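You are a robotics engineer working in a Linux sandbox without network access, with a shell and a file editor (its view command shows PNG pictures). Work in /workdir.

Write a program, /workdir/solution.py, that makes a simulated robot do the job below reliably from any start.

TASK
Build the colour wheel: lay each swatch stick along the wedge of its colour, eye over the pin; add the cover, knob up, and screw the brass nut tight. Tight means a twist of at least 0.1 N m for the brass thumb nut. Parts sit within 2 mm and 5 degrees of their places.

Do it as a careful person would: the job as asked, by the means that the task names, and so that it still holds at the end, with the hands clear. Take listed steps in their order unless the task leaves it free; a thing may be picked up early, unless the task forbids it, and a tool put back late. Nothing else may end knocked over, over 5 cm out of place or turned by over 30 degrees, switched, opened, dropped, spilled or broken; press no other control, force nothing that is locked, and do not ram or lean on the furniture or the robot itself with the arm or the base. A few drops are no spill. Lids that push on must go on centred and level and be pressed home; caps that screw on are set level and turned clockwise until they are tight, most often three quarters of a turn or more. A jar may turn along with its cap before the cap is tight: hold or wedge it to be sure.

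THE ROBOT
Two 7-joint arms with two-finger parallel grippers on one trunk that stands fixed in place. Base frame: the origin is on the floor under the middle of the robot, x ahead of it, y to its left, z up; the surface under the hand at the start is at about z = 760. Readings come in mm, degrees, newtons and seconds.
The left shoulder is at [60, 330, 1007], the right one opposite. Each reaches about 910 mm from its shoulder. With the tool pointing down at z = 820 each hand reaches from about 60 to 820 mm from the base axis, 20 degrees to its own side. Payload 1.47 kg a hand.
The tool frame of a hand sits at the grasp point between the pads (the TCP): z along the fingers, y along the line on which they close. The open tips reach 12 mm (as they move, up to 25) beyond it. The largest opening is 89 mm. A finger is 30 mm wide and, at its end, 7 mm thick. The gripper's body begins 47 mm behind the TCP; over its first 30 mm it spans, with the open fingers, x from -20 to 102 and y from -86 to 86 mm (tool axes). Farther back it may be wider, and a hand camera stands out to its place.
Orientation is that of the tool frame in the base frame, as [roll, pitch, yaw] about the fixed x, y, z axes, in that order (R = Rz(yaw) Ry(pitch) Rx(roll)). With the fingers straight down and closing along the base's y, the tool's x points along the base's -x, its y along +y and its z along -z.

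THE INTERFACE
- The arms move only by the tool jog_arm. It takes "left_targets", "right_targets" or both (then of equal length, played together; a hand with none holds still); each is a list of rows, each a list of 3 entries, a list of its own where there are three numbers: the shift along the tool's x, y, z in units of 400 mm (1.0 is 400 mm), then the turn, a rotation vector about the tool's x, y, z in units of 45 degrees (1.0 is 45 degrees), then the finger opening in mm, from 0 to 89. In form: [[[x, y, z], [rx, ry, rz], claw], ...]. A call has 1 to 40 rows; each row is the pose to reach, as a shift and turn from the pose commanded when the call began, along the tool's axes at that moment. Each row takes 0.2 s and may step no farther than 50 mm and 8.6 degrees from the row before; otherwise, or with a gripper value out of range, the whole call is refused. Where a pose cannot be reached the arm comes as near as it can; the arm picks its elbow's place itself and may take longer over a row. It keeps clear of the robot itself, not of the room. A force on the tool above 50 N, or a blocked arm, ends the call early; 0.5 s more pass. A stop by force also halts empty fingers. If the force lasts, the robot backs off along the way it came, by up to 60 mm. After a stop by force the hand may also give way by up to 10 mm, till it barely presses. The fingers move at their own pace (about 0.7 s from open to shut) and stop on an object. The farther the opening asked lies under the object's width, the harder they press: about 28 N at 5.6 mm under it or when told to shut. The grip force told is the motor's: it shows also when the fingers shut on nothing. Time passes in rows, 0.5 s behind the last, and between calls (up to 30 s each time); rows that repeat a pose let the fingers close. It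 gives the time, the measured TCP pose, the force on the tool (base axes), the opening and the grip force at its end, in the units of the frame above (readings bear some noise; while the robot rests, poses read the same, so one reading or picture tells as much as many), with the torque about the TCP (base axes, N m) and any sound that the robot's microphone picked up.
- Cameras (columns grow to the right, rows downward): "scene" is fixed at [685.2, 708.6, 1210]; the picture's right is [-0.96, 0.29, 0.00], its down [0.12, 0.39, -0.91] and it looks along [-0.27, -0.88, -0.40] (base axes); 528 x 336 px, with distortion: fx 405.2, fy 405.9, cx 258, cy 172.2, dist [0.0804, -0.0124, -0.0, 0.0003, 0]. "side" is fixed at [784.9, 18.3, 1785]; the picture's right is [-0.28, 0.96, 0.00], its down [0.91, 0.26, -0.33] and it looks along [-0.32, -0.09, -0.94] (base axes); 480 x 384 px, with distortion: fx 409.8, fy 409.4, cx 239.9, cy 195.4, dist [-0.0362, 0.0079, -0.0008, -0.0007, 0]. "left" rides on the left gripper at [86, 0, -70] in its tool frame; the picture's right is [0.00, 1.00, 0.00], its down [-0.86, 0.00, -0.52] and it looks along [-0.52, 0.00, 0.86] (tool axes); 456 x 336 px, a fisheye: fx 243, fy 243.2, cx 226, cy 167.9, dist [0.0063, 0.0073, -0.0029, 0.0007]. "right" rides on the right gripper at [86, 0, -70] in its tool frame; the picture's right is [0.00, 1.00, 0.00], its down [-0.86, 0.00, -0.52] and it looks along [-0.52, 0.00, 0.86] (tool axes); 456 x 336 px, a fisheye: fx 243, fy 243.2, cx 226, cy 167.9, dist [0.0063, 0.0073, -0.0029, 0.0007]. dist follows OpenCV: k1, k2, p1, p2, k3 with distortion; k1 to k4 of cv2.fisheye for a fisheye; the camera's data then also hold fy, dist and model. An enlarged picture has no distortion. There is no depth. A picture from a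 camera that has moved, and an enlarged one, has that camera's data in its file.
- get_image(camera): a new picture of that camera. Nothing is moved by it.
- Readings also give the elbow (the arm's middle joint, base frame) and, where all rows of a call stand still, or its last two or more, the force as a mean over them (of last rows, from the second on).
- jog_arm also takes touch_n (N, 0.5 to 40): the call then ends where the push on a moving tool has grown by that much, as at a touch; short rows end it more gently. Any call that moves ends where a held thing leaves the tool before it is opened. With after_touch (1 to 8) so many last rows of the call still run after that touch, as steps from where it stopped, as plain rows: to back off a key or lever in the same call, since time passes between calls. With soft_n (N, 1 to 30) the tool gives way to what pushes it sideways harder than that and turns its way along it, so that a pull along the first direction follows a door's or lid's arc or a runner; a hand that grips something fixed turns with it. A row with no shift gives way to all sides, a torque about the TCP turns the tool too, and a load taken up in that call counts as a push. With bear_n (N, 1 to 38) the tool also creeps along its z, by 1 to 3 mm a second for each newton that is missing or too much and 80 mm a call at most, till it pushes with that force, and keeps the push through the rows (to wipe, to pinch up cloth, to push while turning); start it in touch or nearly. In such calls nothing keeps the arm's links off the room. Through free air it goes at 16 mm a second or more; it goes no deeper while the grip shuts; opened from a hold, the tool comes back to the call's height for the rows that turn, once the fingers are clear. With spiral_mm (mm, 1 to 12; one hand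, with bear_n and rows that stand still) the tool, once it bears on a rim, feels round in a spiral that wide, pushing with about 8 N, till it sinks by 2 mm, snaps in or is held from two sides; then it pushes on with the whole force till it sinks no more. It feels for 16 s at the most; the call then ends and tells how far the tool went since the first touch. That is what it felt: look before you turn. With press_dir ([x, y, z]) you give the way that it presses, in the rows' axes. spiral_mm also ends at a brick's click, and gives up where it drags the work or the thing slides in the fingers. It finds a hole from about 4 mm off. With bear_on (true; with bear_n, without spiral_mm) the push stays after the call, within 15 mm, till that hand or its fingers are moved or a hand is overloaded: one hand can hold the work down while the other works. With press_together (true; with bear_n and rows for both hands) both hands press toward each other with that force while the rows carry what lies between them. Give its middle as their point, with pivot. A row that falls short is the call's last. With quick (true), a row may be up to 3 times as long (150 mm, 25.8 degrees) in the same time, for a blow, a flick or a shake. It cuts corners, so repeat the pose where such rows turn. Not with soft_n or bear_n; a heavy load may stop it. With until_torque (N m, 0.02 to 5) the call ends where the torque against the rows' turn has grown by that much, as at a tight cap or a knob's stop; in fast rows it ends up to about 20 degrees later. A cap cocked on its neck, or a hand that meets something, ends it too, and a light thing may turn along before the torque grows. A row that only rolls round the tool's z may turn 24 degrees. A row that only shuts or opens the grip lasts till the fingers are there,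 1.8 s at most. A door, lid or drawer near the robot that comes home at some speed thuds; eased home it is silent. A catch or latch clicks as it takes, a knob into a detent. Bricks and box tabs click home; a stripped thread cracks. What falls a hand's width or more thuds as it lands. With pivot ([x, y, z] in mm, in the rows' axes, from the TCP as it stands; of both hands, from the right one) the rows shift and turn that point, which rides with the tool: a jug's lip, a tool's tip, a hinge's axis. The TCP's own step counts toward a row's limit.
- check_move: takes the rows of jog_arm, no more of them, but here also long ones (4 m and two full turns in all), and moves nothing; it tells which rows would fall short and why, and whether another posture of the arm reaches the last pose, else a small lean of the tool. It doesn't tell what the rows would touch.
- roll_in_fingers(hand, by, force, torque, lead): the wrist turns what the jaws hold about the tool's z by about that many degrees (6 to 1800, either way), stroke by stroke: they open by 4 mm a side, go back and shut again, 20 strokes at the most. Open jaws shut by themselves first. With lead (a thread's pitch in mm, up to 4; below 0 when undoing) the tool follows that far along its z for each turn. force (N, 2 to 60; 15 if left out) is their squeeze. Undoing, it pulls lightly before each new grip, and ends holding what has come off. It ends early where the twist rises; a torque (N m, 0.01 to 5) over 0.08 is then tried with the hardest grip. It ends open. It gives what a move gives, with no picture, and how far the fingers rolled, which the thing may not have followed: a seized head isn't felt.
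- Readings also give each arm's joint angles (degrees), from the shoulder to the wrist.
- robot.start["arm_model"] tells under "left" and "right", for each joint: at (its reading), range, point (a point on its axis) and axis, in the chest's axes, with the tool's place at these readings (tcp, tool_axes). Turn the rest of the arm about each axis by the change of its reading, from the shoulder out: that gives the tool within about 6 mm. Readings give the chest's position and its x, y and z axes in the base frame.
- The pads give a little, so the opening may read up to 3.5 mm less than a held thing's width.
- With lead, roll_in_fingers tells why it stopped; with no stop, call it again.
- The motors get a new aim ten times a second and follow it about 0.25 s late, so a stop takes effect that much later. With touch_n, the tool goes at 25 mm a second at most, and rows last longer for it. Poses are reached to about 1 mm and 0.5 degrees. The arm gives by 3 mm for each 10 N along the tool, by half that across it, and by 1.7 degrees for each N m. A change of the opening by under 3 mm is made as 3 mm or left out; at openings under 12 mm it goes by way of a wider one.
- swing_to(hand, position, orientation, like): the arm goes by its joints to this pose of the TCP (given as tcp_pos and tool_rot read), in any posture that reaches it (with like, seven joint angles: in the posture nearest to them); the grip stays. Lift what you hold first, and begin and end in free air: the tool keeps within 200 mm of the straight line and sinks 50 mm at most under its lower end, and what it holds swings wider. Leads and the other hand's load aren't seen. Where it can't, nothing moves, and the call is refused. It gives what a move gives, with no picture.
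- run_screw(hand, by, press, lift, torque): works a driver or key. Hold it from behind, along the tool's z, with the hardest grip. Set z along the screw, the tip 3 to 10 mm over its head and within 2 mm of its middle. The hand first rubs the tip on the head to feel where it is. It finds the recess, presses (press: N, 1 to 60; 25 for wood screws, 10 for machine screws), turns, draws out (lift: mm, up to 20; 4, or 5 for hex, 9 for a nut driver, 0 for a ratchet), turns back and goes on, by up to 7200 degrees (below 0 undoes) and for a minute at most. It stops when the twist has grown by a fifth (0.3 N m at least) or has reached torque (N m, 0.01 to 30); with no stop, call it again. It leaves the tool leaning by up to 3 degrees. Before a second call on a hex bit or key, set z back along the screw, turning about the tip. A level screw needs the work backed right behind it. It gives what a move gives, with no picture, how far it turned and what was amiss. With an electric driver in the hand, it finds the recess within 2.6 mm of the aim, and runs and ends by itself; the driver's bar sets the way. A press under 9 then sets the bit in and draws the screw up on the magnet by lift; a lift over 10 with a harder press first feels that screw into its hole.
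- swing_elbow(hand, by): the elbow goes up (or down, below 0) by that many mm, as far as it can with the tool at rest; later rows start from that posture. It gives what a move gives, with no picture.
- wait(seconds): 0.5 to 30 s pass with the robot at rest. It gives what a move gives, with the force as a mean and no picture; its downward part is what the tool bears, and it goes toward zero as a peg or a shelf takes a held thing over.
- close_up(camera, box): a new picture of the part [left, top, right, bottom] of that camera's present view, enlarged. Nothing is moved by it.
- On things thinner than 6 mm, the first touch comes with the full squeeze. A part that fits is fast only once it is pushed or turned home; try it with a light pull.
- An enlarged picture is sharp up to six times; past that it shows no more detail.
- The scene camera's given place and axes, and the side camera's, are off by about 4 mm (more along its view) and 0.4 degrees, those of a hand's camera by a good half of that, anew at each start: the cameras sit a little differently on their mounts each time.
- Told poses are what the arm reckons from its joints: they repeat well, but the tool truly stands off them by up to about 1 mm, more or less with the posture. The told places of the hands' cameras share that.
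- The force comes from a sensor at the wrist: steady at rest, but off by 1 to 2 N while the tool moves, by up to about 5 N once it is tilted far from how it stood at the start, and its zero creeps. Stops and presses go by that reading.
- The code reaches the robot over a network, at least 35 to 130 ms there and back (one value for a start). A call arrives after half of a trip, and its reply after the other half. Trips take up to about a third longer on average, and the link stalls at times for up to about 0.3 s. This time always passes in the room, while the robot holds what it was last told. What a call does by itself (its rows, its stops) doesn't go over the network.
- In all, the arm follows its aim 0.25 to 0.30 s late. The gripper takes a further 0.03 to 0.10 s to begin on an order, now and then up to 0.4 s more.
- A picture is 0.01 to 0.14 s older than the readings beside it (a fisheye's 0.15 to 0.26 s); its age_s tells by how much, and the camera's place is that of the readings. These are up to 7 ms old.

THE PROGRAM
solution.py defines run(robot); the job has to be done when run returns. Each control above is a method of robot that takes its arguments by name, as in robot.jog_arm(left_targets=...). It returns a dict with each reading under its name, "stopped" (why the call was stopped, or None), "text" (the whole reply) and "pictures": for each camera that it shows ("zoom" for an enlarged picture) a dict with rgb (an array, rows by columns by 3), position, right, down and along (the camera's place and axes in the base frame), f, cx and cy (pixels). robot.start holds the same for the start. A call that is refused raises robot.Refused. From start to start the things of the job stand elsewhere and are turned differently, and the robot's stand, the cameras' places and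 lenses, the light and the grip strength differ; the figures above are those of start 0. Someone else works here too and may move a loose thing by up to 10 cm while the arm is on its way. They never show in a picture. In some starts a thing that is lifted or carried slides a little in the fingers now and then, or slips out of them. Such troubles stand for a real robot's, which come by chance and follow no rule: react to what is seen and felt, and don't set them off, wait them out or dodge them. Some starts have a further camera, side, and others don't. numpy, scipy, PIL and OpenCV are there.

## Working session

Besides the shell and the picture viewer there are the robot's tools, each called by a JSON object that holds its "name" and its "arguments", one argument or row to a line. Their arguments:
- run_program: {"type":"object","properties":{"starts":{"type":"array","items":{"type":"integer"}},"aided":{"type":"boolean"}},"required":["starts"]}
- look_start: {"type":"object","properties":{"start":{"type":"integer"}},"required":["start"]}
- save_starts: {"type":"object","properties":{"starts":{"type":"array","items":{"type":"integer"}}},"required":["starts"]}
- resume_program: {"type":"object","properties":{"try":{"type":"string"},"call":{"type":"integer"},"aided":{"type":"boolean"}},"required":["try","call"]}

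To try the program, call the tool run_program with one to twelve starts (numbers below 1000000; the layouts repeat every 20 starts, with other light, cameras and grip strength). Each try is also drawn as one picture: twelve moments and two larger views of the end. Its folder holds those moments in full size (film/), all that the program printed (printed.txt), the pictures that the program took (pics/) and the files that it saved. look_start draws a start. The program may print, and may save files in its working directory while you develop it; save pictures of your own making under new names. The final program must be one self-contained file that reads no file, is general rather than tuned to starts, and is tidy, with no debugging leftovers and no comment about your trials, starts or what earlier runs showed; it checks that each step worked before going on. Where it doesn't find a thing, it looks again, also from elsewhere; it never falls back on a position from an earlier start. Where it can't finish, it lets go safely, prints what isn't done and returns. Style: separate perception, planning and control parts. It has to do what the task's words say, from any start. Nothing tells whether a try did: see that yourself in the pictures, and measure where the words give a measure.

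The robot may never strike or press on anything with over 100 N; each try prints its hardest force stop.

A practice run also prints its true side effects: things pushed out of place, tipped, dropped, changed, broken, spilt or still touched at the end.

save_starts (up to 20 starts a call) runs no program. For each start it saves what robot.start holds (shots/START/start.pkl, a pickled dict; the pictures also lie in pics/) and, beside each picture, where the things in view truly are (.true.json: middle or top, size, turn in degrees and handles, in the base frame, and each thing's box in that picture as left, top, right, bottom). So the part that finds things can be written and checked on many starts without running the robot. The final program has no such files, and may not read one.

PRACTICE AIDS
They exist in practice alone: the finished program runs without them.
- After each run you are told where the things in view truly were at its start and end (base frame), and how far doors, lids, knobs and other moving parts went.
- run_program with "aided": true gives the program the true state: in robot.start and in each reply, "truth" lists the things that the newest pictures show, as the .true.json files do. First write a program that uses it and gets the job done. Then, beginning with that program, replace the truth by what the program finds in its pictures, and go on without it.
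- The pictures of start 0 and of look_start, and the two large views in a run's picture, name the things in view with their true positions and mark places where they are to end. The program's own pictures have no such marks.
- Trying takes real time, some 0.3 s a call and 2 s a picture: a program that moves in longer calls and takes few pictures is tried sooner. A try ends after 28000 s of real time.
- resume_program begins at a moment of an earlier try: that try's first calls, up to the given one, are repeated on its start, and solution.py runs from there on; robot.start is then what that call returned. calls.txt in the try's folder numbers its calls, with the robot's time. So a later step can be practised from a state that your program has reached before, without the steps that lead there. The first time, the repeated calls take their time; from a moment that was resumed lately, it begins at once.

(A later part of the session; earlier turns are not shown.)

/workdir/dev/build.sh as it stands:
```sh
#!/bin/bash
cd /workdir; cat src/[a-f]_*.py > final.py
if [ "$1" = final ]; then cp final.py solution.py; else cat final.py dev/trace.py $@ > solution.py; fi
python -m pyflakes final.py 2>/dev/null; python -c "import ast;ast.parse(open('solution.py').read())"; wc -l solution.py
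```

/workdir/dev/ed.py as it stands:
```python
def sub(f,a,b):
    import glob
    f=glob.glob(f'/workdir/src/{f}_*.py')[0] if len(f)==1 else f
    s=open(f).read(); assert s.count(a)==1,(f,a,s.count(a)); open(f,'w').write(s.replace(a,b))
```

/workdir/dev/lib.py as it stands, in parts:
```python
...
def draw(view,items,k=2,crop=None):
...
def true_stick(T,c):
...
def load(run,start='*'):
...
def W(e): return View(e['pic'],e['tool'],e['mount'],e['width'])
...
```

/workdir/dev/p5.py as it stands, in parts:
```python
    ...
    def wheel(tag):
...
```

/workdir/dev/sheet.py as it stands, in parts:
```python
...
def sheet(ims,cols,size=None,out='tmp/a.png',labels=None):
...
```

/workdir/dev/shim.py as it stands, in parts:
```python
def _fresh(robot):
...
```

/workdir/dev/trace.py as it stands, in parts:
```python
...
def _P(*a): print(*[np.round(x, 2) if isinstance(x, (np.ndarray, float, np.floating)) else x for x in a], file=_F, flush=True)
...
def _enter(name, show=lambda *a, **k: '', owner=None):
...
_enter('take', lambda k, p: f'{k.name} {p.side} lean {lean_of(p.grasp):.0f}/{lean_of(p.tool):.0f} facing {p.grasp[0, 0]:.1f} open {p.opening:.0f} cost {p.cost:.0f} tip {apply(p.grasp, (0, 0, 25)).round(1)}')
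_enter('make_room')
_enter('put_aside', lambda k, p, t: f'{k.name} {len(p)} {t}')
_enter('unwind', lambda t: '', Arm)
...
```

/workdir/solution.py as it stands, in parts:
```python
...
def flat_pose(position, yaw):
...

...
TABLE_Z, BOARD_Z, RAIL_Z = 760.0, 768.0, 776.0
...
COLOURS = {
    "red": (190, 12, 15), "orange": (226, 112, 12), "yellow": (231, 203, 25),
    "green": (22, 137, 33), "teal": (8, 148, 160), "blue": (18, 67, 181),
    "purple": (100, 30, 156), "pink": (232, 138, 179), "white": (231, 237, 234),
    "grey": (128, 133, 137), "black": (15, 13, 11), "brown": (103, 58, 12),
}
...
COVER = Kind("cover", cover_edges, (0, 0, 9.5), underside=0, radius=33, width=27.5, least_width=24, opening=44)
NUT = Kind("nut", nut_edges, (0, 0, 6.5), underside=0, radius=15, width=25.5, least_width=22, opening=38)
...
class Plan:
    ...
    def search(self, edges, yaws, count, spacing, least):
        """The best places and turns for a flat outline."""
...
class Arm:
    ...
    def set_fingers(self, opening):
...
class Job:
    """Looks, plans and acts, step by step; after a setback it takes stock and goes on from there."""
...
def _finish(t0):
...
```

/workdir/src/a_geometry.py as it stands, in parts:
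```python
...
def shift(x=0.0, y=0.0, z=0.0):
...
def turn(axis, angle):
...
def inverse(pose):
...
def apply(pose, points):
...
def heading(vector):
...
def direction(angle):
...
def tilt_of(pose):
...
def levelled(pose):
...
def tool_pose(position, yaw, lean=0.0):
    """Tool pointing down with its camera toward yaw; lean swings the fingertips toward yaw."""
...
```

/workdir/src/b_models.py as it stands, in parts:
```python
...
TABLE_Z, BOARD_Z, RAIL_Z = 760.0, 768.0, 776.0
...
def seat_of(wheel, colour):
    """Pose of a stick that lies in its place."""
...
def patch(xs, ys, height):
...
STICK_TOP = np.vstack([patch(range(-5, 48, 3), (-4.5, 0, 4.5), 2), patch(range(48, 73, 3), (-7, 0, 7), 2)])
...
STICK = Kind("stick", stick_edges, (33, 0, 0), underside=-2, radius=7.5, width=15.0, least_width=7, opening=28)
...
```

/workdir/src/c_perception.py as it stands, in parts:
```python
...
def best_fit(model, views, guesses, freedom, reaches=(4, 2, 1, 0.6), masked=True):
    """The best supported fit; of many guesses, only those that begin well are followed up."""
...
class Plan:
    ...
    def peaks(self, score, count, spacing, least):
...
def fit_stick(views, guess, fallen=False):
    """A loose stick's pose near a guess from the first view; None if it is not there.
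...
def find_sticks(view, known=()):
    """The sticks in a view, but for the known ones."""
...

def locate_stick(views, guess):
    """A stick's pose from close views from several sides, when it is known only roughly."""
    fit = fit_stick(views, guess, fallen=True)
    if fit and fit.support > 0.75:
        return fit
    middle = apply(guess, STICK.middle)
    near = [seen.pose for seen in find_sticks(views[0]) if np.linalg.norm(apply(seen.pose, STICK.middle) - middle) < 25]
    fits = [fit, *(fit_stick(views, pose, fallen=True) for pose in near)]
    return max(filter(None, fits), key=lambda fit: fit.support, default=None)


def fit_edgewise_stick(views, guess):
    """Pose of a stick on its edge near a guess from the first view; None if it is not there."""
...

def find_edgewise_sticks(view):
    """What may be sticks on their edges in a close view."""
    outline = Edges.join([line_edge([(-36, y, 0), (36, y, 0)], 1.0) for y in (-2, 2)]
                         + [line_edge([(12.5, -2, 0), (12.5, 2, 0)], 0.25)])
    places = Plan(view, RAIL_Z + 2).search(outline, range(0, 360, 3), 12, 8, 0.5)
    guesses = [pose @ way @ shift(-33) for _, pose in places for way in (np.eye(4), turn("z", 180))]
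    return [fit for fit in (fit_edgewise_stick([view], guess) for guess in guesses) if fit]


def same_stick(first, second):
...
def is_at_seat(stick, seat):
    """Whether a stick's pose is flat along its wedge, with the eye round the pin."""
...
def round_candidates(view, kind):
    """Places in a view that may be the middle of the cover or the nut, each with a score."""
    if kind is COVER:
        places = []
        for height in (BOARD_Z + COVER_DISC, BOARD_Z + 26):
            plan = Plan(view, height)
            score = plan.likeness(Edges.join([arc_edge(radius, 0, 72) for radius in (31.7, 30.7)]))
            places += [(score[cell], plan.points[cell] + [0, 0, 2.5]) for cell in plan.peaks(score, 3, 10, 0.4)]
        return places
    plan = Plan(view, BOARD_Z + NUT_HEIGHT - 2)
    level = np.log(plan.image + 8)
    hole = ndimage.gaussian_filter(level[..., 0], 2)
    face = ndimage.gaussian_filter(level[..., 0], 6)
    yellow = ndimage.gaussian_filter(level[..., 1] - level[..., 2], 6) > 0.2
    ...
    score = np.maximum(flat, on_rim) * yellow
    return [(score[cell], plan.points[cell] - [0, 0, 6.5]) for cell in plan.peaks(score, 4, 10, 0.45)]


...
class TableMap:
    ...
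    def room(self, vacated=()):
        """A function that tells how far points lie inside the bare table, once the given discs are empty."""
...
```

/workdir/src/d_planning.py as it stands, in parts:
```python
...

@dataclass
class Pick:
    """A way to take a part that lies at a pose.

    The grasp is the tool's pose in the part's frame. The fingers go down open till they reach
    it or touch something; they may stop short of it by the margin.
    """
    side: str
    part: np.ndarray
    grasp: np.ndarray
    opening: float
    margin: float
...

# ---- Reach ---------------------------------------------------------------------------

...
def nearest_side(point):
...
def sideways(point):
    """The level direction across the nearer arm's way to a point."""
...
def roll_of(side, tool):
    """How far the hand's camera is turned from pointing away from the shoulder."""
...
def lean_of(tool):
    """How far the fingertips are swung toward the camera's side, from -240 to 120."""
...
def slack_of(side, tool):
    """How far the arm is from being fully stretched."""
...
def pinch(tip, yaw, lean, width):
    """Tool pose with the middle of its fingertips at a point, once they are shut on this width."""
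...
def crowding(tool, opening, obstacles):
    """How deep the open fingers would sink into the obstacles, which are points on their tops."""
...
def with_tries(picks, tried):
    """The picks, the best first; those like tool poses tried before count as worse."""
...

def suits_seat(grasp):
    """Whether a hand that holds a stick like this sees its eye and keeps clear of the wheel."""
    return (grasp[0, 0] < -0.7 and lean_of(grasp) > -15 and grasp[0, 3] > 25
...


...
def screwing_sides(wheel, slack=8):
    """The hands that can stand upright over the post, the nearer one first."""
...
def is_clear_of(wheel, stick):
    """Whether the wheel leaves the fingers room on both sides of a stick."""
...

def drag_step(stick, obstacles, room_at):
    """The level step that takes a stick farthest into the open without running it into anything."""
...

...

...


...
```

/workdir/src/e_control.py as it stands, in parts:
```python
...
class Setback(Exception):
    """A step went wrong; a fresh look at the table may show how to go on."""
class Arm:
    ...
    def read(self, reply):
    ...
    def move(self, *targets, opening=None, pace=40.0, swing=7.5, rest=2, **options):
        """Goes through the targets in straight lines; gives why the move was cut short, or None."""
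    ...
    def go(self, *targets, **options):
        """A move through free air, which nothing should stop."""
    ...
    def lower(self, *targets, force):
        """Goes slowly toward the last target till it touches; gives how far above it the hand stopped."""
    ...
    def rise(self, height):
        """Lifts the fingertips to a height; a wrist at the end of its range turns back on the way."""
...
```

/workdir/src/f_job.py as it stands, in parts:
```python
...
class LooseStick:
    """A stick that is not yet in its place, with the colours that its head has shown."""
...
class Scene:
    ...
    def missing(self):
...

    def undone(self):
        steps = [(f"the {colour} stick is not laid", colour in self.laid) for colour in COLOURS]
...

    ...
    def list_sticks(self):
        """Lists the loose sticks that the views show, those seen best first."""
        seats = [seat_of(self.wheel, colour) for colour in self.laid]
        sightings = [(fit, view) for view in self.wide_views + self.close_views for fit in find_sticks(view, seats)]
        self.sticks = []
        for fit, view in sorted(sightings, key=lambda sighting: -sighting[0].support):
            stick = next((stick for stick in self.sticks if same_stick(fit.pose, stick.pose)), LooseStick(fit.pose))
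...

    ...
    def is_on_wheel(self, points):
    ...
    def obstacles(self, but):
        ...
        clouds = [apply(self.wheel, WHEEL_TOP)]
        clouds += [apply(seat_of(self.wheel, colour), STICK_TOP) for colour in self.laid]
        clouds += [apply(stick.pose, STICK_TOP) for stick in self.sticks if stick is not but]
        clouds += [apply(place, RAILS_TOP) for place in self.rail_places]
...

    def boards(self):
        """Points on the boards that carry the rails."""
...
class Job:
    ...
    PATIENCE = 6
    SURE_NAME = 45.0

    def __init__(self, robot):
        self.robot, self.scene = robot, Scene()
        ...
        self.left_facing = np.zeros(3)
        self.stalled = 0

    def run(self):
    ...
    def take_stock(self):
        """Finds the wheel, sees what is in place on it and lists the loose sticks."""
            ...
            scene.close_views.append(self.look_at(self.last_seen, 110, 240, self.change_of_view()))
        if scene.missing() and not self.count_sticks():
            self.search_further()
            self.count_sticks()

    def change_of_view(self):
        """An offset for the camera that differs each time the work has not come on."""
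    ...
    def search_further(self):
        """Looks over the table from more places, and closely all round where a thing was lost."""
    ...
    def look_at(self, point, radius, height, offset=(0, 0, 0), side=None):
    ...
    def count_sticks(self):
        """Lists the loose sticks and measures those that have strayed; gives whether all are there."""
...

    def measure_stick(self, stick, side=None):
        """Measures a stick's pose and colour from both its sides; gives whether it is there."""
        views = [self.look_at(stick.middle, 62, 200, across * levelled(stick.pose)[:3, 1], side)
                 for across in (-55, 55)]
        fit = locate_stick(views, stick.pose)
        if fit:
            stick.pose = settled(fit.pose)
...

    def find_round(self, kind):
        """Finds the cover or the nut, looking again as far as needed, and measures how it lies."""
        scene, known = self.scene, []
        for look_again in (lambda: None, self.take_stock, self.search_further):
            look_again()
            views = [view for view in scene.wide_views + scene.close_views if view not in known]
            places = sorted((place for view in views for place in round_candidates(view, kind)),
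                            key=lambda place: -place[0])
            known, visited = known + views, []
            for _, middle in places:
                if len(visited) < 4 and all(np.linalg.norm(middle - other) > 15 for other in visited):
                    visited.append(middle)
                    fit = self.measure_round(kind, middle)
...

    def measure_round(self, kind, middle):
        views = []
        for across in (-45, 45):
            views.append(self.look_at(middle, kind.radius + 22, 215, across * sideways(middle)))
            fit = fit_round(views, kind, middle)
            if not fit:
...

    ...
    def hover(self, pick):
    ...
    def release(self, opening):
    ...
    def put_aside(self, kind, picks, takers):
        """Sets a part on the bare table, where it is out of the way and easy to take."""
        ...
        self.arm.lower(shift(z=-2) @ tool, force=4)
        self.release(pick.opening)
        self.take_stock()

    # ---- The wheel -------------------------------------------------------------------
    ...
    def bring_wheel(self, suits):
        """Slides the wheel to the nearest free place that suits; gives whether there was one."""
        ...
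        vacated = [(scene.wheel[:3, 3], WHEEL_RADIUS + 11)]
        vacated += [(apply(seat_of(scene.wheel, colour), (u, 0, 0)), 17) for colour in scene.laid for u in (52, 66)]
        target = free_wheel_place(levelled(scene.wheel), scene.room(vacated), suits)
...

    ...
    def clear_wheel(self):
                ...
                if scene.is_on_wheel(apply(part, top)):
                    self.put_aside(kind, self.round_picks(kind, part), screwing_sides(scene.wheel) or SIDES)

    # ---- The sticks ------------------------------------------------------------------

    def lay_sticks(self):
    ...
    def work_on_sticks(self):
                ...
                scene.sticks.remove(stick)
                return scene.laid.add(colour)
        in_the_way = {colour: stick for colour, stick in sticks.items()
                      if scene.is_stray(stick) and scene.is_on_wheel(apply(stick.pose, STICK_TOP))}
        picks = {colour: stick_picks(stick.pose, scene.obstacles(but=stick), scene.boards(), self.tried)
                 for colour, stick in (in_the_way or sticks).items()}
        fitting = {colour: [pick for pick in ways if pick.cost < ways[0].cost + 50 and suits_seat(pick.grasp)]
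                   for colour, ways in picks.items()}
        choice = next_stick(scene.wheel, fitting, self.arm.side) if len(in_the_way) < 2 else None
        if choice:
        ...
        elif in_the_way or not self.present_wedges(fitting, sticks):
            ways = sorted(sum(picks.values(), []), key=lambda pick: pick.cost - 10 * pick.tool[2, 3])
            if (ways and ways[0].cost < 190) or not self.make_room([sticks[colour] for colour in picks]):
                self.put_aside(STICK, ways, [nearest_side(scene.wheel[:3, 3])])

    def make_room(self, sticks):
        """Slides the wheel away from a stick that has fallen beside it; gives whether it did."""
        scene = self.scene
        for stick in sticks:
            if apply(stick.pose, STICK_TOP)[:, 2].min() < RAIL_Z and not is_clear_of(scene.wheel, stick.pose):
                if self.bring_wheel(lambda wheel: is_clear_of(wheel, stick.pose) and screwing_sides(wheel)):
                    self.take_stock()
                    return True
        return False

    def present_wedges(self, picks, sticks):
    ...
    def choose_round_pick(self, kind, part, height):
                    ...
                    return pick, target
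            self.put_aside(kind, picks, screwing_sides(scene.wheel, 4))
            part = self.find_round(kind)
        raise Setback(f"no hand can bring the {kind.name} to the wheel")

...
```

View /workdir/tmp/a.png

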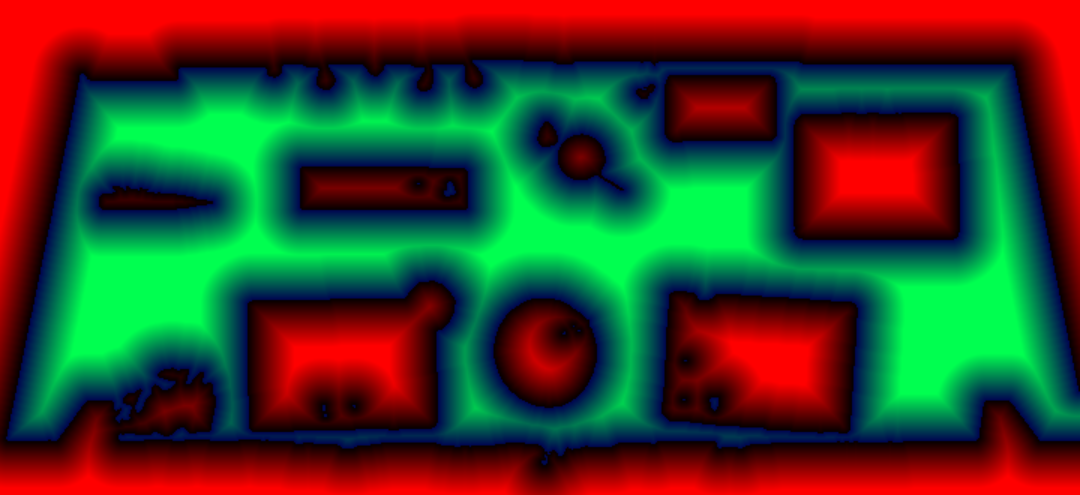

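```bash
cd /workdir; python - <<'E'
exec(open('dev/ed.py').read())
s=open('src/d_planning.py').read()
i=s.index('def drag_step(')
s=s[:i]+'''def drag_steps(stick, obstacles, room_at):
    """The level steps that best take a stick into the open without running it into anything."""
    body = apply(stick, STICK_TOP)
    walls = cKDTree(obstacles[obstacles[:, 2] > body[:, 2].min() - 2, :2])

    def cost(step):
        bumps = [np.sum(walls.query((body + share * step)[:, :2])[0] < 3.5) for share in (0, 0.1, 0.3, 0.6, 1)]
        middle = apply(stick, STICK.middle) + step
        stretch = max(0.0, 60 - slack_of(nearest_side(middle), tool_pose(middle, 0)))
        return (2 * (max(bumps) - bumps[0]) + bumps[-1] + stretch / 3 + np.linalg.norm(step) / 5
                - 4 * np.minimum(room_at(body + step), 30).mean())

    return sorted((length * way for length in (35, 60) for way in direction(np.arange(0, 360, 30))), key=cost)[:4]


def stick_drag(stick, obstacles, room_at, tried):
    """The best way to slide a stick into the open under the shut fingertips; None if there is none."""
    obstacles = obstacles[np.linalg.norm(obstacles - apply(stick, STICK.middle), axis=1) < 160]
    body, drags = apply(stick, STICK_TOP), []
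    for rank, step in enumerate(drag_steps(stick, obstacles, room_at)):
        for spot, yaw, (lean, edge) in itertools.product((0, 20, 38, 57), range(0, 360, 90), ((0, 0), (25, 15))):
            tool = pinch(apply(stick, (spot, 0, 0)), heading(stick[:3, 0]) + yaw, lean, 0) @ shift(edge)
            tool = tool @ shift(z=-crowding(tool, 0, body))
            path = [shift(*(share * step)) @ tool for share in np.linspace(0, 1, 5)]
            if all(crowding(shift(z=-3) @ pose, 0, obstacles) < 0 for pose in path):
                cost = 20 * rank + abs(spot - 38) + lean / 2
                drags += [Drag(side, tool, step, cost + abs(roll_of(side, tool)) / 8)
                          for side in SIDES if all(in_reach(side, pose) for pose in path)]
    return next(iter(with_tries(drags, tried)), None)
'''
open('src/d_planning.py','w').write(s)
sub('d','''# ---- Reach ---''','''@dataclass
class Drag:
    """A way to slide a part by a level step, with the shut fingertips on its top at the tool pose."""
    side: str
    tool: np.ndarray
    step: np.ndarray
    cost: float
    opening: float = 0.0


# ---- Reach ---''')
sub('f','''        self.stalled = 0
''','''        self.stalled, self.drags = 0, 0
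''')
sub('f','''        fitting = {colour: [pick for pick in ways if pick.cost < ways[0].cost + 50 and suits_seat(pick.grasp)]
                   for colour, ways in picks.items()}
''','''        limit = self.POOR_PICK + 30 * self.drags
        fitting = {colour: [pick for pick in ways if pick.cost < min(ways[0].cost + 50, limit) and suits_seat(pick.grasp)]
                   for colour, ways in picks.items()}
''')
sub('f','''            ways = sorted(sum(picks.values(), []), key=lambda pick: pick.cost - 10 * pick.tool[2, 3])
            if (ways and ways[0].cost < 190) or not self.make_room([sticks[colour] for colour in picks]):
                self.put_aside(STICK, ways, [nearest_side(scene.wheel[:3, 3])])

    def make_room(self, sticks):
        """Slides the wheel away from a stick that has fallen beside it; gives whether it did."""
        scene = self.scene
        for stick in sticks:
            if apply(stick.pose, STICK_TOP)[:, 2].min() < RAIL_Z and not is_clear_of(scene.wheel, stick.pose):
                if self.bring_wheel(lambda wheel: is_clear_of(wheel, stick.pose) and screwing_sides(wheel)):
                    self.take_stock()
                    return True
        return False
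''','''            ways = top_first(sum(picks.values(), []))
            if (ways and ways[0].cost < limit) or not self.make_room([sticks[colour] for colour in picks]):
                self.put_aside(STICK, ways, [nearest_side(scene.wheel[:3, 3])])
            self.take_stock()

    def make_room(self, sticks):
        """Gets the fingers room beside one of these sticks, if it has fallen low; gives whether it could."""
        fallen = [stick for stick in sticks if apply(stick.pose, STICK_TOP)[:, 2].min() < RAIL_Z]
        remedies = [self.drag_stick, self.slide_wheel_from][::1 if self.drags < 2 else -1]
        return any(remedy(stick) for remedy in remedies for stick in fallen)

    def drag_stick(self, stick):
        """Slides a stick into the open under the shut fingertips; gives whether there was a way to."""
        scene = self.scene
        obstacles = np.vstack([scene.obstacles(but=stick), scene.boards()])
        room_at = scene.room([(point, 10) for point in apply(stick.pose, patch(range(0, 70, 6), [0], 0))])
        drag = stick_drag(stick.pose, obstacles, room_at, self.tried)
        if drag is None:
            return False
        self.hover(drag)
        arm, self.last_seen = self.arm, stick.middle + drag.step / 2
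        self.drags += 1
        self.tried.append(drag.tool)
        if arm.lower(shift(z=20) @ drag.tool, shift(z=-4) @ drag.tool, force=3) > 8:
            raise Setback("the fingers met something above the stick")
        pressing = shift(z=-1) @ arm.pose
        arm.go(pressing, pace=4)
        arm.move(shift(*drag.step) @ pressing, pace=4, touch_n=8)
        arm.go(shift(z=45) @ arm.pose)
        return True

    def slide_wheel_from(self, stick):
        """Slides the wheel away from a stick that lies beside it; gives whether it did."""
        return not is_clear_of(self.scene.wheel, stick.pose) and self.bring_wheel(
            lambda wheel: is_clear_of(wheel, stick.pose) and screwing_sides(wheel))
''')
sub('f','''        self.release(pick.opening)
        self.take_stock()
''','''        self.release(pick.opening)
''')
sub('f','''screwing_sides(scene.wheel) or SIDES)

''','''screwing_sides(scene.wheel) or SIDES)
                    self.take_stock()

''')
sub('f','''            self.put_aside(kind, picks, screwing_sides(scene.wheel, 4))
''','''            self.put_aside(kind, picks, screwing_sides(scene.wheel, 4))
            self.take_stock()
''')
sub('f','''        scene.laid.add(colour)

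    # ---- The cover''','''        scene.laid.add(colour)
        self.drags = 0

    # ---- The cover''')
sub('f','''    SURE_NAME = 45.0
''','''    SURE_NAME = 45.0
    POOR_PICK = 190.0
''')
sub('d','''def suits_seat(grasp):''','''def top_first(picks):
    """The picks of several sticks in the order in which to clear them away."""
    return sorted(picks, key=lambda pick: pick.cost - 10 * pick.tool[2, 3] + abs(roll_of(pick.side, pick.tool)) / 4)


def suits_seat(grasp):''')
# edge-on sticks
sub('f','''        if scene.missing() and not self.count_sticks():
            self.search_further()
            self.count_sticks()
''','''        if scene.missing() and not self.count_sticks():
            self.search_further()
            if not self.count_sticks():
                self.tip_over_stick()
''')
sub('f','''    def find_round(self, kind):''','''    def tip_over_stick(self):
        """Looks for a stick that has come to stand on its edge, and draws it over."""
        scene = self.scene
        known = [stick.pose for stick in scene.sticks] + scene.seats()
        sightings = [fit for view in scene.close_views for fit in find_edgewise_sticks(view, known)]
        for sighting in distinct_sticks(sightings)[:3]:
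            fit = fit_edgewise_stick(self.look_at_stick(sighting.pose), sighting.pose)
            if fit and self.drag_stick(LooseStick(fit.pose)):
                raise Setback("a stick stood on its edge")

    def find_round(self, kind):''')
sub('f','''    def measure_stick(self, stick, side=None):
        """Measures a stick's pose and colour from both its sides; gives whether it is there."""
        views = [self.look_at(stick.middle, 62, 200, across * levelled(stick.pose)[:3, 1], side)
                 for across in (-55, 55)]
        fit = locate_stick(views, stick.pose)
''','''    def look_at_stick(self, pose, side=None):
        return [self.look_at(apply(pose, STICK.middle), 62, 200, across * levelled(pose)[:3, 1], side)
                for across in (-55, 55)]

    def measure_stick(self, stick, side=None):
        """Measures a stick's pose and colour from both its sides; gives whether it is there."""
        views = self.look_at_stick(stick.pose, side)
        fit = locate_stick(views, stick.pose, self.scene.seats())
''')
sub('f','''        seats = [seat_of(self.wheel, colour) for colour in self.laid]
        sightings = [(fit, view) for view in self.wide_views + self.close_views for fit in find_sticks(view, seats)]
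''','''        sightings = [(fit, view) for view in self.wide_views + self.close_views
                     for fit in find_sticks(view, self.seats())]
''')
sub('f','''    def undone(self):''','''    def seats(self):
        """The poses of the sticks that are laid."""
        return [seat_of(self.wheel, colour) for colour in self.laid]

    def undone(self):''')
sub('f','''        clouds += [apply(seat_of(self.wheel, colour), STICK_TOP) for colour in self.laid]
''','''        clouds += [apply(seat, STICK_TOP) for seat in self.seats()]
''')
sub('f','''[(apply(seat_of(scene.wheel, colour), (u, 0, 0)), 17) for colour in scene.laid for u in (52, 66)]''','''[(apply(seat, (along, 0, 0)), 17) for seat in scene.seats() for along in (52, 66)]''')
sub('c','''def locate_stick(views, guess):
    """A stick's pose from close views from several sides, when it is known only roughly."""
    fit = fit_stick(views, guess, fallen=True)
    if fit and fit.support > 0.75:
        return fit
    middle = apply(guess, STICK.middle)
    near = [seen.pose for seen in find_sticks(views[0]) if np.linalg.norm(apply(seen.pose, STICK.middle) - middle) < 25]
    fits = [fit, *(fit_stick(views, pose, fallen=True) for pose in near)]
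    return max(filter(None, fits), key=lambda fit: fit.support, default=None)
''','''def locate_stick(views, guess, seats):
    """A loose stick's pose from close views from several sides, when it is known only roughly."""
    fits = [fit_stick(views, guess, fallen=True)]
    if not fits[0] or fits[0].support < 0.75:
        fits += [fit_stick(views, seen.pose, fallen=True) for seen in find_sticks(views[0], seats)
                 if np.linalg.norm(apply(seen.pose, STICK.middle) - apply(guess, STICK.middle)) < 25]
    loose = [fit for fit in fits if fit and not any(is_at_seat(fit.pose, seat) for seat in seats)]
    return max(loose, key=lambda fit: fit.support, default=None)
''')
sub('c','''def find_edgewise_sticks(view):
    """What may be sticks on their edges in a close view."""
''','''def find_edgewise_sticks(view, known):
    """What may be sticks on their edges in a close view, but for the known sticks."""
''')
sub('c','''    return [fit for fit in (fit_edgewise_stick([view], guess) for guess in guesses) if fit]
''','''    fits = [fit_edgewise_stick([view], guess) for guess in guesses
            if not any(same_stick(guess, other) for other in known)]
    return [fit for fit in fits if fit]


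def distinct_sticks(fits):
    """One fit for each stick among these; first those seen most often and best."""
    def weight(fit):
        return fit.support + 0.3 * sum(other.support for other in fits if same_stick(fit.pose, other.pose))

    ranked = sorted(fits, key=weight, reverse=True)
    return [fit for k, fit in enumerate(ranked) if not any(same_stick(fit.pose, other.pose) for other in ranked[:k])]
''')
# nut / cover search
sub('f','''        scene, known = self.scene, []
''','''        scene, known, visited = self.scene, [], []
''')
sub('f','''            places = sorted((place for view in views for place in round_candidates(view, kind)),
                            key=lambda place: -place[0])
            known, visited = known + views, []
            for _, middle in places:
                if len(visited) < 4 and all(np.linalg.norm(middle - other) > 15 for other in visited):
''','''            places = sorted((place for view in views for place in round_candidates(view, kind)),
                            key=lambda place: -place[0] - self.expectation(kind, place[1]))
            known, most = known + views, len(visited) + 5
            for _, middle in places:
                if len(visited) < most and all(np.linalg.norm(middle - other) > 15 for other in visited):
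''')
sub('f','''    def measure_round(self, kind, middle):
        views = []
        for across in (-45, 45):
            views.append(self.look_at(middle, kind.radius + 22, 215, across * sideways(middle)))
''','''    def expectation(self, kind, place):
        """What speaks for a place: that the part was let go near it, and that the wheel's pattern is not there."""
        let_go = kind in self.scene.handled and np.linalg.norm((place - self.last_seen)[:2]) < 45
        return 0.25 * let_go - 0.25 * self.scene.is_on_wheel(place)

    def measure_round(self, kind, middle):
        views = []
        for across in (-45, 45):
            offset = across * sideways(middle) + self.change_of_view()
            views.append(self.look_at(middle, kind.radius + 22, 215, offset))
''')
sub('c','plan.peaks(score, 4, 10, 0.45)','plan.peaks(score, 8, 10, 0.45)')
sub('dev/trace.py',"_enter('make_room')\n","_enter('make_room'); _enter('tip_over_stick'); _enter('slide_wheel_from')\n_wrap(_G, 'stick_drag', lambda r, st, *a: _P('   drag', r and (r.side, (inverse(st) @ r.tool @ shift(z=24.5))[:3, 3].round(), round(lean_of(r.tool)), r.step.round(), round(r.cost))))\n_wrap(_G, 'fit_edgewise_stick', lambda r, vs, g: (r or len(vs) > 1) and _P('     v%d edgewise' % vs[0].index, len(vs), r and (round(r.support, 2), apply(r.pose, STICK.middle).round(), round(heading(r.pose[:3, 0])), round(tilt_of(r.pose)))))\n")
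E
dev/build.sh; cat runs/021_start40/calls.txt | head -5; python dev/drops.py 021 | cut -c1-260
```

```text
2245 solution.py
1 3.6 s swing_to
2 7.3 s swing_to
3 11.0 s jog_arm
4 12.9 s jog_arm
5 13.0 s close_up
== runs/021_start40
  L208 yellow r76 z762 t0 : put_a T(0/0,u-12,c164) !fingers met something beside stick put_a T(0/0,u-12,c164) OK
  L302 red r232 z778 t18 : searc put_a T(10/0,u49,c221) !stick is not in fingers searc T(0/0,u60,c139) OK
  L561 orange r82 z776 t22 teal r130 z762 t180 : searc put_a T(-7/15,u-12,c168) OK searc T(0/0,u60,c139) put_a T(0/0,u20,c136) !fingers met something beside stick searc put_a !no hand can take stick from where put_a !no hand can take stick from where searc put
== runs/021_start42
  L123 brown r165 z770 t0 : put_a !no hand can take stick from where T(20/20,u66,c169) OK
== runs/021_start43
  L215 pink r58 z782 t180 black r232 z775 t13 : put_a !no hand can take stick from where put_a !no hand can take stick from where put_a !no hand can take stick from where searc put_a !no hand can take stick from where put_a !no hand can take stick from where
== runs/021_start47
  L307 teal r84 z774 t139 : T(-11/5,u66,c139) !stick is not in fingers searc OK
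  L918 nut r57 z790 t163 : put_a T(-110/53,u-5,c363) OK searc !nut is not in sight searc !nut is not in sight ABORT
== runs/021_start50
  L16 pink r80 z776 t25 : T(-11/11,u61,c144) OK !stick has shifted too far in finge T(-11/11,u61,c144)
  L485 teal r183 z762 t180 : searc put_a T(0/0,u28,c134) !fingers met something beside stick searc put_a T(0/0,u66,c139) OK searc T(0/0,u60,c139) !teal stick does not go over its pi searc T(15/16,u56,c0) T(15/16,u56,c0) T(22/22,u56,c45) T(0/0,u60,c139) T(15/16
== runs/021_start52
  L129 green r123 z762 t0 : searc put_a T(0/0,u20,c145) OK put_a !no hand can take stick from where put_a !no hand can take stick from where searc
  L720 purple r78 z762 t180 : bring searc put_a !no hand can take stick from where searc bring searc put_a !no hand can take stick from where bring searc put_a !no hand can take stick from where ABORT
== runs/021_start53
  L91 pink r50 z785 t19 : put_a !no hand can take stick from where put_a !no hand can take stick from where put_a !no hand can take stick from where put_a !no hand can take stick from where put_a !no hand can take stick from where
== runs/021_start55
  L135 pink r84 z776 t21 : T(-12/10,u61,c144) OK T(0/0,u60,c139) !right arm was stopped: stopped in T(0/0,u60,c139)
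  L339 red r84 z775 t157 brown r85 z775 t159 : searc put_a !left arm was stopped: pose is out !left arm was stopped: pose is out !left arm was stopped: pose is out !left arm was stopped: pose is out !left arm was stopped: pose is out
43 clean of 57
```

```bash
cd /workdir; cat dev/shim.py; for s in 40:561 43:215 52:129 52:720 53:91 55:339 47:918 50:485; do st=${s%:*}; ln=${s#*:}; echo "== $s"; sed -n "$ln,\$p" runs/021_start$st/trace.txt | grep -E '^#[0-9]+ (take_stock|put_aside|let_go)|SETBACK' | head -14 | cut -c1-60 | tr '\n' ';'; echo; done
```

```text
def _fresh(robot):
    pics = {}
    for c in ('left', 'right'):
        r = robot.get_image(camera=c); pics[c] = r['pictures'][c]
    st = dict(robot.start); st.update(robot.wait(seconds=0.5)); st['pictures'] = pics
    R = _Robot(robot); R.start = st
    return R
def _see(R, *names):
    R.get_image(camera='scene'); return [_brief(n) for n in names]
== 40:561
   SETBACK dropped for practice ['lay_sticks', 'work_on_stic;#814 let_go ;#817 take_stock ;#900 put_aside stick 65 ['right'];#908 take_stock ;#1110 put_aside stick 35 ['right'];   SETBACK the fingers met something beside the stick ['work;#1112 let_go ;#1114 take_stock ;#1185 put_aside stick 0 ['right'];   SETBACK no hand can take the stick from where it lies ['_;#1185 let_go ;#1187 take_stock ;#1215 put_aside stick 0 ['right'];
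== 43:215
   SETBACK dropped for practice ['lay_sticks', 'work_on_stic;#280 let_go ;#283 take_stock ;#303 put_aside stick 7 ['right'];   SETBACK no hand can take the stick from where it lies ['_;#303 let_go ;#305 take_stock ;#325 put_aside stick 6 ['right'];   SETBACK no hand can take the stick from where it lies ['_;#325 let_go ;#327 take_stock ;#347 put_aside stick 7 ['right'];   SETBACK no hand can take the stick from where it lies ['_;#347 let_go ;
== 52:129
   SETBACK dropped for practice ['lay_sticks', 'work_on_stic;#174 let_go ;#177 take_stock ;#235 put_aside stick 41 ['right'];#243 take_stock ;#267 put_aside stick 0 ['right'];   SETBACK no hand can take the stick from where it lies ['_;#267 let_go ;#269 take_stock ;#293 put_aside stick 0 ['right'];   SETBACK no hand can take the stick from where it lies ['_;#293 let_go ;#295 take_stock ;   SETBACK dropped for practice ['lay_sticks', 'work_on_stic;
== 52:720
   SETBACK dropped for practice ['lay_sticks', 'work_on_stic;#1063 let_go ;#1066 take_stock ;#1098 take_stock ;#1169 put_aside stick 0 ['right'];   SETBACK no hand can take the stick from where it lies ['_;#1169 let_go ;#1171 take_stock ;#1246 take_stock ;#1317 put_aside stick 0 ['right'];   SETBACK no hand can take the stick from where it lies ['_;#1317 let_go ;#1319 take_stock ;#1351 take_stock ;
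== 53:91
   SETBACK dropped for practice ['lay_sticks', 'work_on_stic;#129 let_go ;#132 take_stock ;#151 put_aside stick 0 ['right'];   SETBACK no hand can take the stick from where it lies ['_;#151 let_go ;#153 take_stock ;#173 put_aside stick 0 ['right'];   SETBACK no hand can take the stick from where it lies ['_;#173 let_go ;#175 take_stock ;#195 put_aside stick 0 ['right'];   SETBACK no hand can take the stick from where it lies ['_;#195 let_go ;
== 55:339
   SETBACK dropped for practice ['lay_sticks', 'work_on_stic;#421 let_go ;#424 take_stock ;#523 put_aside stick 143 ['right'];   SETBACK the left arm was stopped: the pose is out of reac;#525 let_go ;#527 take_stock ;   SETBACK the left arm was stopped: the pose is out of reac;#528 let_go ;#530 take_stock ;   SETBACK the left arm was stopped: the pose is out of reac;#531 let_go ;#533 take_stock ;   SETBACK the left arm was stopped: the pose is out of reac;
== 47:918
   SETBACK dropped for practice ['add_nut', 'set_on_post', ';#1297 let_go ;#1300 take_stock ;#1328 take_stock ;#1348 put_aside nut 66 ['right', 'left'];#1356 take_stock ;#1385 take_stock ;   SETBACK the nut is not in sight ['set_on_post', 'fetch_ro;#1461 let_go ;#1463 take_stock ;#1492 take_stock ;   SETBACK the nut is not in sight ['_attempt', 'add_nut', ';#1573 let_go ;
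== 50:485
   SETBACK dropped for practice ['lay_sticks', 'work_on_stic;#707 let_go ;#710 take_stock ;#785 put_aside stick 42 ['right'];   SETBACK the fingers met something beside the stick ['work;#787 let_go ;#789 take_stock ;#862 put_aside stick 52 ['right'];#870 take_stock ;   SETBACK the teal stick does not go over its pin ['_attemp;#970 let_go ;#975 take_stock ;#1181 put_aside stick 7 ['right'];#1190 take_stock ;
```

```bash
cd /workdir; cat > dev/mkres.py <<'E'
# usage: mkres.py RUN START CALL [gain] -> builds solution.py that resumes with what the job knew
exec(open('dev/lib.py').read())
import re,os
run,st,call=map(int,sys.argv[1:4]); gain=int(sys.argv[4]) if len(sys.argv)>4 else 2
L=load(run,st); T={}
for e in L[:12]:
    for k,v in e['truth'].items():
        if 'centre' in v: T.setdefault(k,v)
rails=[true_stick(T,c) for c in COLOURS]
last=None; n=0
for l in open(f'runs/{run:03d}_start{st}/trace.txt'):
    m=re.match(r'#(\d+)',l)
    if m: n=int(m[1])
    if n>call: break
    if 'INJECT' in l: last=[float(x) for x in re.search(r'\[(.*)\]',l)[1].split()]; kind=l.split()[2]
if len(sys.argv)>5: last=[float(x) for x in sys.argv[5].split(',')]
open('tmp/res.py','w').write(open('dev/shim.py').read()+f'''
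class _Abort(Exception): pass
Job.PATIENCE = 4
def run(robot):
    t0 = time.time(); R = _fresh(robot); job = Job(R); sc = job.scene
    sc.rail_places = [flat_pose(p[:3], p[3]) for p in {[[*np.round(p[:3,3],1).tolist(),round(float(heading(p[:3,0])),1)] for p in rails]}]
    sc.handled = {{STICK}} | {{'stick': set(), 'cover': {{COVER}}, 'nut': {{COVER, NUT}}}}['{kind}']
    sc.first_heading = {T['colour wheel base']['yaw']+90}
    job.last_seen = np.array([{last[0]}, {last[1]}, BOARD_Z]); job.left_facing = np.array({sys.argv[6] if len(sys.argv)>6 else [0,0,0]})
    for a in job.arms.values(): a.set_fingers(60); a.rise(900)
    w0 = Job.work_on_sticks; first = []
    def w(self):
        first.append(len(sc.missing()))
        if (first[0] - first[-1] >= {gain} and not any(map(sc.is_stray, sc.sticks))) or R.n > 700: print('missing', first[0], '->', first[-1], 'calls', R.n); raise _Abort()
        w0(self)
    Job.work_on_sticks = w
    try: job.run(); print(sc.undone())
    except _Abort: pass
    except Exception: traceback.print_exc(); traceback.print_exc(file=_F)
    finally: _finish(t0)
''')
os.system('dev/build.sh tmp/res.py')
E
python dev/mkres.py 21 43 283 1
```

```text
2275 solution.py
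```

{"name": "resume_program", "arguments": {
  "try": "021_start43",
  "call": 283,
  "aided": true
}}

```text
start 43: the program ran to its end; ended at 1581 s after 349 calls; force stops 0; side effects: none; picture: runs/023_start43/film.png
truly, at the start (base frame, mm): colour wheel base middle [706.0, -100.0, 787.0], turned -42.0 degrees; red swatch stick middle [684.0, -389.0, 778.0], turned 177.0 degrees; orange swatch stick middle [668.0, 214.0, 778.0], turned -170.0 degrees; yellow swatch stick middle [689.0, -269.0, 778.0], turned 177.0 degrees; green swatch stick middle [682.0, 135.0, 778.0], turned -170.0 degrees; teal swatch stick middle [680.0, -469.0, 778.0], turned 177.0 degrees; blue swatch stick middle [654.0, 293.0, 778.0], turned -170.0 degrees; purple swatch stick middle [685.0, -349.0, 778.0], turned 177.0 degrees; pink swatch stick middle [689.0, 96.0, 778.0], turned -170.0 degrees; white swatch stick middle [661.0, 254.0, 778.0], turned -170.0 degrees; grey swatch stick middle [682.0, -429.0, 778.0], turned 177.0 degrees; black swatch stick middle [675.0, 175.0, 778.0], turned -170.0 degrees; brown swatch stick middle [687.0, -309.0, 778.0], turned 177.0 degrees; round hub cover middle [763.0, 261.0, 777.0], turned -26.0 degrees; brass thumb nut middle [753.0, -496.0, 774.0], turned -22.0 degrees; left colour wheel parts board middle [701.0, 200.0, 768.0], turned -80.0 degrees
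truly, at the end (base frame, mm): colour wheel base middle [715.0, -66.0, 787.0], turned -39.0 degrees; red swatch stick middle [751.0, -21.0, 782.0], turned 51.0 degrees; orange swatch stick middle [768.0, -45.0, 782.0], turned 21.0 degrees; yellow swatch stick middle [772.0, -75.0, 782.0], turned -9.0 degrees; green swatch stick middle [759.0, -102.0, 782.0], turned -39.0 degrees; teal swatch stick middle [735.0, -119.0, 782.0], turned -69.0 degrees; blue swatch stick middle [705.0, -122.0, 782.0], turned -99.0 degrees; purple swatch stick middle [678.0, -110.0, 782.0], turned -129.0 degrees; pink swatch stick middle [661.0, -86.0, 782.0], turned -159.0 degrees; white swatch stick middle [658.0, -56.0, 782.0], turned 171.0 degrees; grey swatch stick middle [671.0, -29.0, 782.0], turned 141.0 degrees; black swatch stick middle [695.0, -12.0, 782.0], turned 110.0 degrees; brown swatch stick middle [724.0, -9.0, 782.0], turned 81.0 degrees; round hub cover middle [715.0, -65.0, 793.0], turned -55.0 degrees; brass thumb nut middle [715.0, -66.0, 809.0], turned -44.0 degrees; right colour wheel parts board middle [714.0, -370.0, 768.0], turned -93.0 degrees
truly, parts that move: right table drawer slides from 0 (shut) to 300 (open) mm: 0 at the start, 0 to 0 on the way, 0 at the end; sanding bit turns from 0 (shut) to 360 (open) degrees: -0 at the start, -0 to -0 on the way, -0 at the end
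Setback: the stick has shifted too far in the fingers.
Setback: a stick is not where it was.
[]
```

```bash
cd /workdir; cat > dev/br.sh <<'E'
#!/bin/bash
# brief trace without the fits
grep -vE '^     (v[0-9]+\+? (wheel|seated|stick|held|cover|nut|height)|lower|grip|hand)|^   mount|^joints|unwind|inspect_wheel' runs/$1/trace.txt | cut -c1-${2:-210} | sed -n "${3:-1},${4:-70}p"
E
chmod +x dev/br.sh; dev/br.sh 023_start43 260 1 45
```

```text
#13 take_stock 
   inspected: missing ['red', 'orange', 'yellow', 'green', 'teal', 'blue', 'black', 'brown'] False False
#29 measure_stick 
   sticks 8 True {'blue': (687, 300, 778, 88), 'red': (717, -392, 778, 114), 'yellow': (725, -273, 778, 101), 'green': (715, 141, 778, 128), 'orange': (701, 220, 778, 101), 'teal': (713, -471, 778, 88), 'brown': (720, -311, 778, 137), 'black': (663, 188, 779, 
   truth odd {'base': ([712.0, -65.0, 787.0], -42.0, 0), 'pink': ([657.0, -83.0, 782.0], -162.0, 180), 'black': ([649.0, 158.0, 775.0], -114.0, 13), 'cover': ([763.0, 261.0, 777.0], -26.0, 0), 'nut': ([753.0, -496.0, 774.0], -22.0, 0)}
#33 move_wheel [712. -65.] -112
#42 lay_stick yellow right cost 0
#44 take stick right lean 15/15 facing -1.0 open 28 cost 0 tip [55.6  0.  -1.7]
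#56 lay_stick red right cost 0
#58 take stick right lean 15/16 facing -1.0 open 28 cost 0 tip [55.6  0.  -1.7]
#70 lay_stick brown right cost 0
#72 take stick right lean 15/15 facing -1.0 open 28 cost 0 tip [55.6 -0.  -1.7]
#84 lay_stick teal right cost 0
#86 take stick right lean 15/15 facing -1.0 open 28 cost 0 tip [55.6 -0.  -1.7]
#98 lay_stick orange right cost 172
#100 take stick right lean 30/30 facing -0.9 open 28 cost 172 tip [51.6 -0.   1.8]
#112 lay_stick blue left cost 0
#115 take stick left lean 15/15 facing -1.0 open 28 cost 0 tip [55.6 -0.  -1.7]
#127 lay_stick green left cost 183
#129 take stick left lean 5/6 facing -1.0 open 21 cost 183 tip [54.2 -0.  -1.7]
#141 move_wheel [713. -65.] 95
#150 lay_stick black left cost 183
#150 measure_stick 
#156 take stick left lean -3/3 facing -1.0 open 21 cost 183 tip [60.2  0.  -3.4]
   SETBACK the stick has shifted too far in the fingers ['w', 'work_on_sticks', 'lay_stick', 'line_up']
#161 let_go 
#166 take_stock 
   inspected: missing ['black'] False False
#182 measure_stick 
   sticks 1 True {'black': (660, 189, 778, 990)}
   truth odd {'base': ([714.0, -65.0, 787.0], 9.0, 0), 'pink': ([693.0, -119.0, 782.0], -111.0, 180), 'black': ([648.0, 158.0, 775.0], -112.0, 13), 'cover': ([763.0, 261.0, 777.0], -26.0, 0), 'nut': ([753.0, -496.0, 774.0], -22.0, 0)}
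#186 lay_stick black left cost 134
#186 measure_stick 
   SETBACK a stick is not where it was ['w', 'work_on_sticks', 'lay_stick', 'reach_for_stick']
#190 let_go 
#192 take_stock 
   inspected: missing ['black'] False False
#210 measure_stick 
   sticks 1 True {'black': (660, 188, 779, 991)}
   truth odd {'base': ([714.0, -65.0, 787.0], 9.0, 0), 'pink': ([693.0, -119.0, 782.0], -111.0, 180), 'black': ([648.0, 158.0, 775.0], -112.0, 13), 'cover': ([763.0, 261.0, 777.0], -26.0, 0), 'nut': ([753.0, -496.0, 774.0], -22.0, 0)}
#214 lay_stick black left cost 169
#214 measure_stick 
#219 take stick left lean -3/5 facing -1.0 open 21 cost 169 tip [60.2 -0.  -3.6]
#233 move_wheel [714. -65.] 48
   inspected: missing [] False False
```

```bash
cd /workdir; awk '/^#150 lay_stick/,/^#161 let_go/' runs/023_start43/trace.txt | cut -c1-200;  awk '/^#182 measure/,/^#190 let_go/' runs/023_start43/trace.txt | cut -c1-200; awk '/^#210 measure/,/^#233/' runs/023_start43/trace.txt | cut -c1-200
```

```text
#150 lay_stick black left cost 183
#150 measure_stick 
     v48+ stick sup 0.62 212 [661.12 189.   778.41] yaw -113.0 tilt 6.34
     v48 stick sup 0.73 106 [657.6  188.64 789.04] yaw -110.37 tilt 15.12
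     v48+ stick sup 0.58 212 [660.98 188.96 778.78] yaw -112.47 tilt 7.66
#156 take stick left lean -3/3 facing -1.0 open 21 cost 183 tip [60.2  0.  -3.4]
     lower left 0.16 F [0.6 0.7 1.4]
     grip 14.7 F [0.5 1.  1. ]
     v50 wheel sup 0.96 126 [714.02 -64.67 778.82] yaw 98.8 tilt 0.15
     v50 held sup 0.69 106 d [-3.29 -0.88  6.83 -0.01  4.7   0.52]
   SETBACK the stick has shifted too far in the fingers ['w', 'work_on_sticks', 'lay_stick', 'line_up']
#161 let_go 
#182 measure_stick 
     v58+ stick sup 0.62 212 [660.37 188.56 778.27] yaw -112.42 tilt 6.2
     v58 stick sup 0.71 106 [655.54 189.32 793.55] yaw -109.26 tilt 15.82
     v58+ stick sup 0.61 212 [660.15 188.56 778.7 ] yaw -111.62 tilt 7.9
   sticks 1 True {'black': (660, 189, 778, 990)}
   truth odd {'base': ([714.0, -65.0, 787.0], 9.0, 0), 'pink': ([693.0, -119.0, 782.0], -111.0, 180), 'black': ([648.0, 158.0, 775.0], -112.0, 13), 'cover': ([763.0, 261.0, 777.0], -26.0, 0), 'nut': (
#186 lay_stick black left cost 134
#186 measure_stick 
     v60 stick NONE
     v60 stick sup 0.74 106 [654.06 188.18 797.85] yaw -107.79 tilt 20.52
     v60 stick NONE
   SETBACK a stick is not where it was ['w', 'work_on_sticks', 'lay_stick', 'reach_for_stick']
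#190 let_go 
#210 measure_stick 
     v69+ stick sup 0.58 212 [660.32 188.43 778.88] yaw -111.69 tilt 7.81
     v69 stick sup 0.74 106 [655.35 187.8  793.59] yaw -108.73 tilt 18.03
     v69+ stick sup 0.58 212 [660.29 188.43 778.94] yaw -111.6 tilt 7.93
   sticks 1 True {'black': (660, 188, 779, 991)}
   truth odd {'base': ([714.0, -65.0, 787.0], 9.0, 0), 'pink': ([693.0, -119.0, 782.0], -111.0, 180), 'black': ([648.0, 158.0, 775.0], -112.0, 13), 'cover': ([763.0, 261.0, 777.0], -26.0, 0), 'nut': (
#214 lay_stick black left cost 169
#214 measure_stick 
     v71+ stick sup 0.58 212 [660.39 188.35 778.29] yaw -111.66 tilt 7.83
     v71 stick sup 0.73 106 [655.14 187.82 793.49] yaw -108.6 tilt 18.07
     v71+ stick sup 0.58 212 [660.39 188.35 778.31] yaw -111.65 tilt 7.86
#219 take stick left lean -3/5 facing -1.0 open 21 cost 169 tip [60.2 -0.  -3.6]
     lower left 1.84 F [-0.8  0.8  4.5]
     grip 14.7 F [0.3 0.5 4.8]
     v73 wheel sup 0.97 126 [713.7  -65.04 779.33] yaw 98.75 tilt 0.14
     v73 held sup 0.69 106 d [-0.95 -0.37  1.33  0.36  0.57  1.67]
     v74 wheel sup 0.96 109 [714.14 -64.58 778.24] yaw 98.73 tilt 0.07
     v74 held sup 0.68 106 d [-0.16  0.01  0.57  0.42  0.39 -0.15]
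     v75 wheel sup 0.96 109 [713.86 -65.07 778.53] yaw 98.73 tilt 0.07
     v75 held sup 0.71 106 d [-0.21  0.05  0.49  0.42  0.29 -0.06]
     lower left 1.46 F [3.  0.7 2.6]
     v76 wheel sup 0.98 105 [714.09 -65.09 778.67] yaw 98.68 tilt 0.1
     v76 seated black True
     v77 wheel sup 0.97 139 [713.9  -64.92 778.72] yaw 98.68 tilt 0.13
     v77 seated black True
#233 move_wheel [714. -65.] 48
```

```bash
cd /workdir; cat > dev/t26.py <<'E'
exec(open('dev/lib.py').read())
L=load(23,43); vs=[W(L[i]) for i in (69,70)]
g=L[69]['fits'][0][1]
ims=[draw(v,[(stick_edges,g)],k=1) for v in vs]
for fr in (0.5,4,8):
    gs=[g@turn('x',r) for r in ((0,) if fr<1 else (0,-10,10))]
    f=best_fit(stick_edges,vs,gs,(5,5,5,fr,7,5),reaches=(4,2.5,1.5,1,.6,.6))
    print(fr,f.support,apply(f.pose,STICK.middle),tilt_of(f.pose),f.pose[2,:3])
ims+=[draw(v,[(stick_edges,f.pose)],k=1) for v in vs]
sheet(ims,2,480)
E
python dev/t26.py
```

```text
0.5 0.5841187278770539 [648.24 158.04 774.4 ] 7.841682757599618 [-0.14  0.01  0.99]
4 0.7788580276274861 [648.24 158.03 774.33] 12.065685666980439 [-0.13  0.17  0.98]
8 0.7749952296780102 [648.24 158.03 774.33] 11.89119481681096 [-0.13  0.16  0.98]
```

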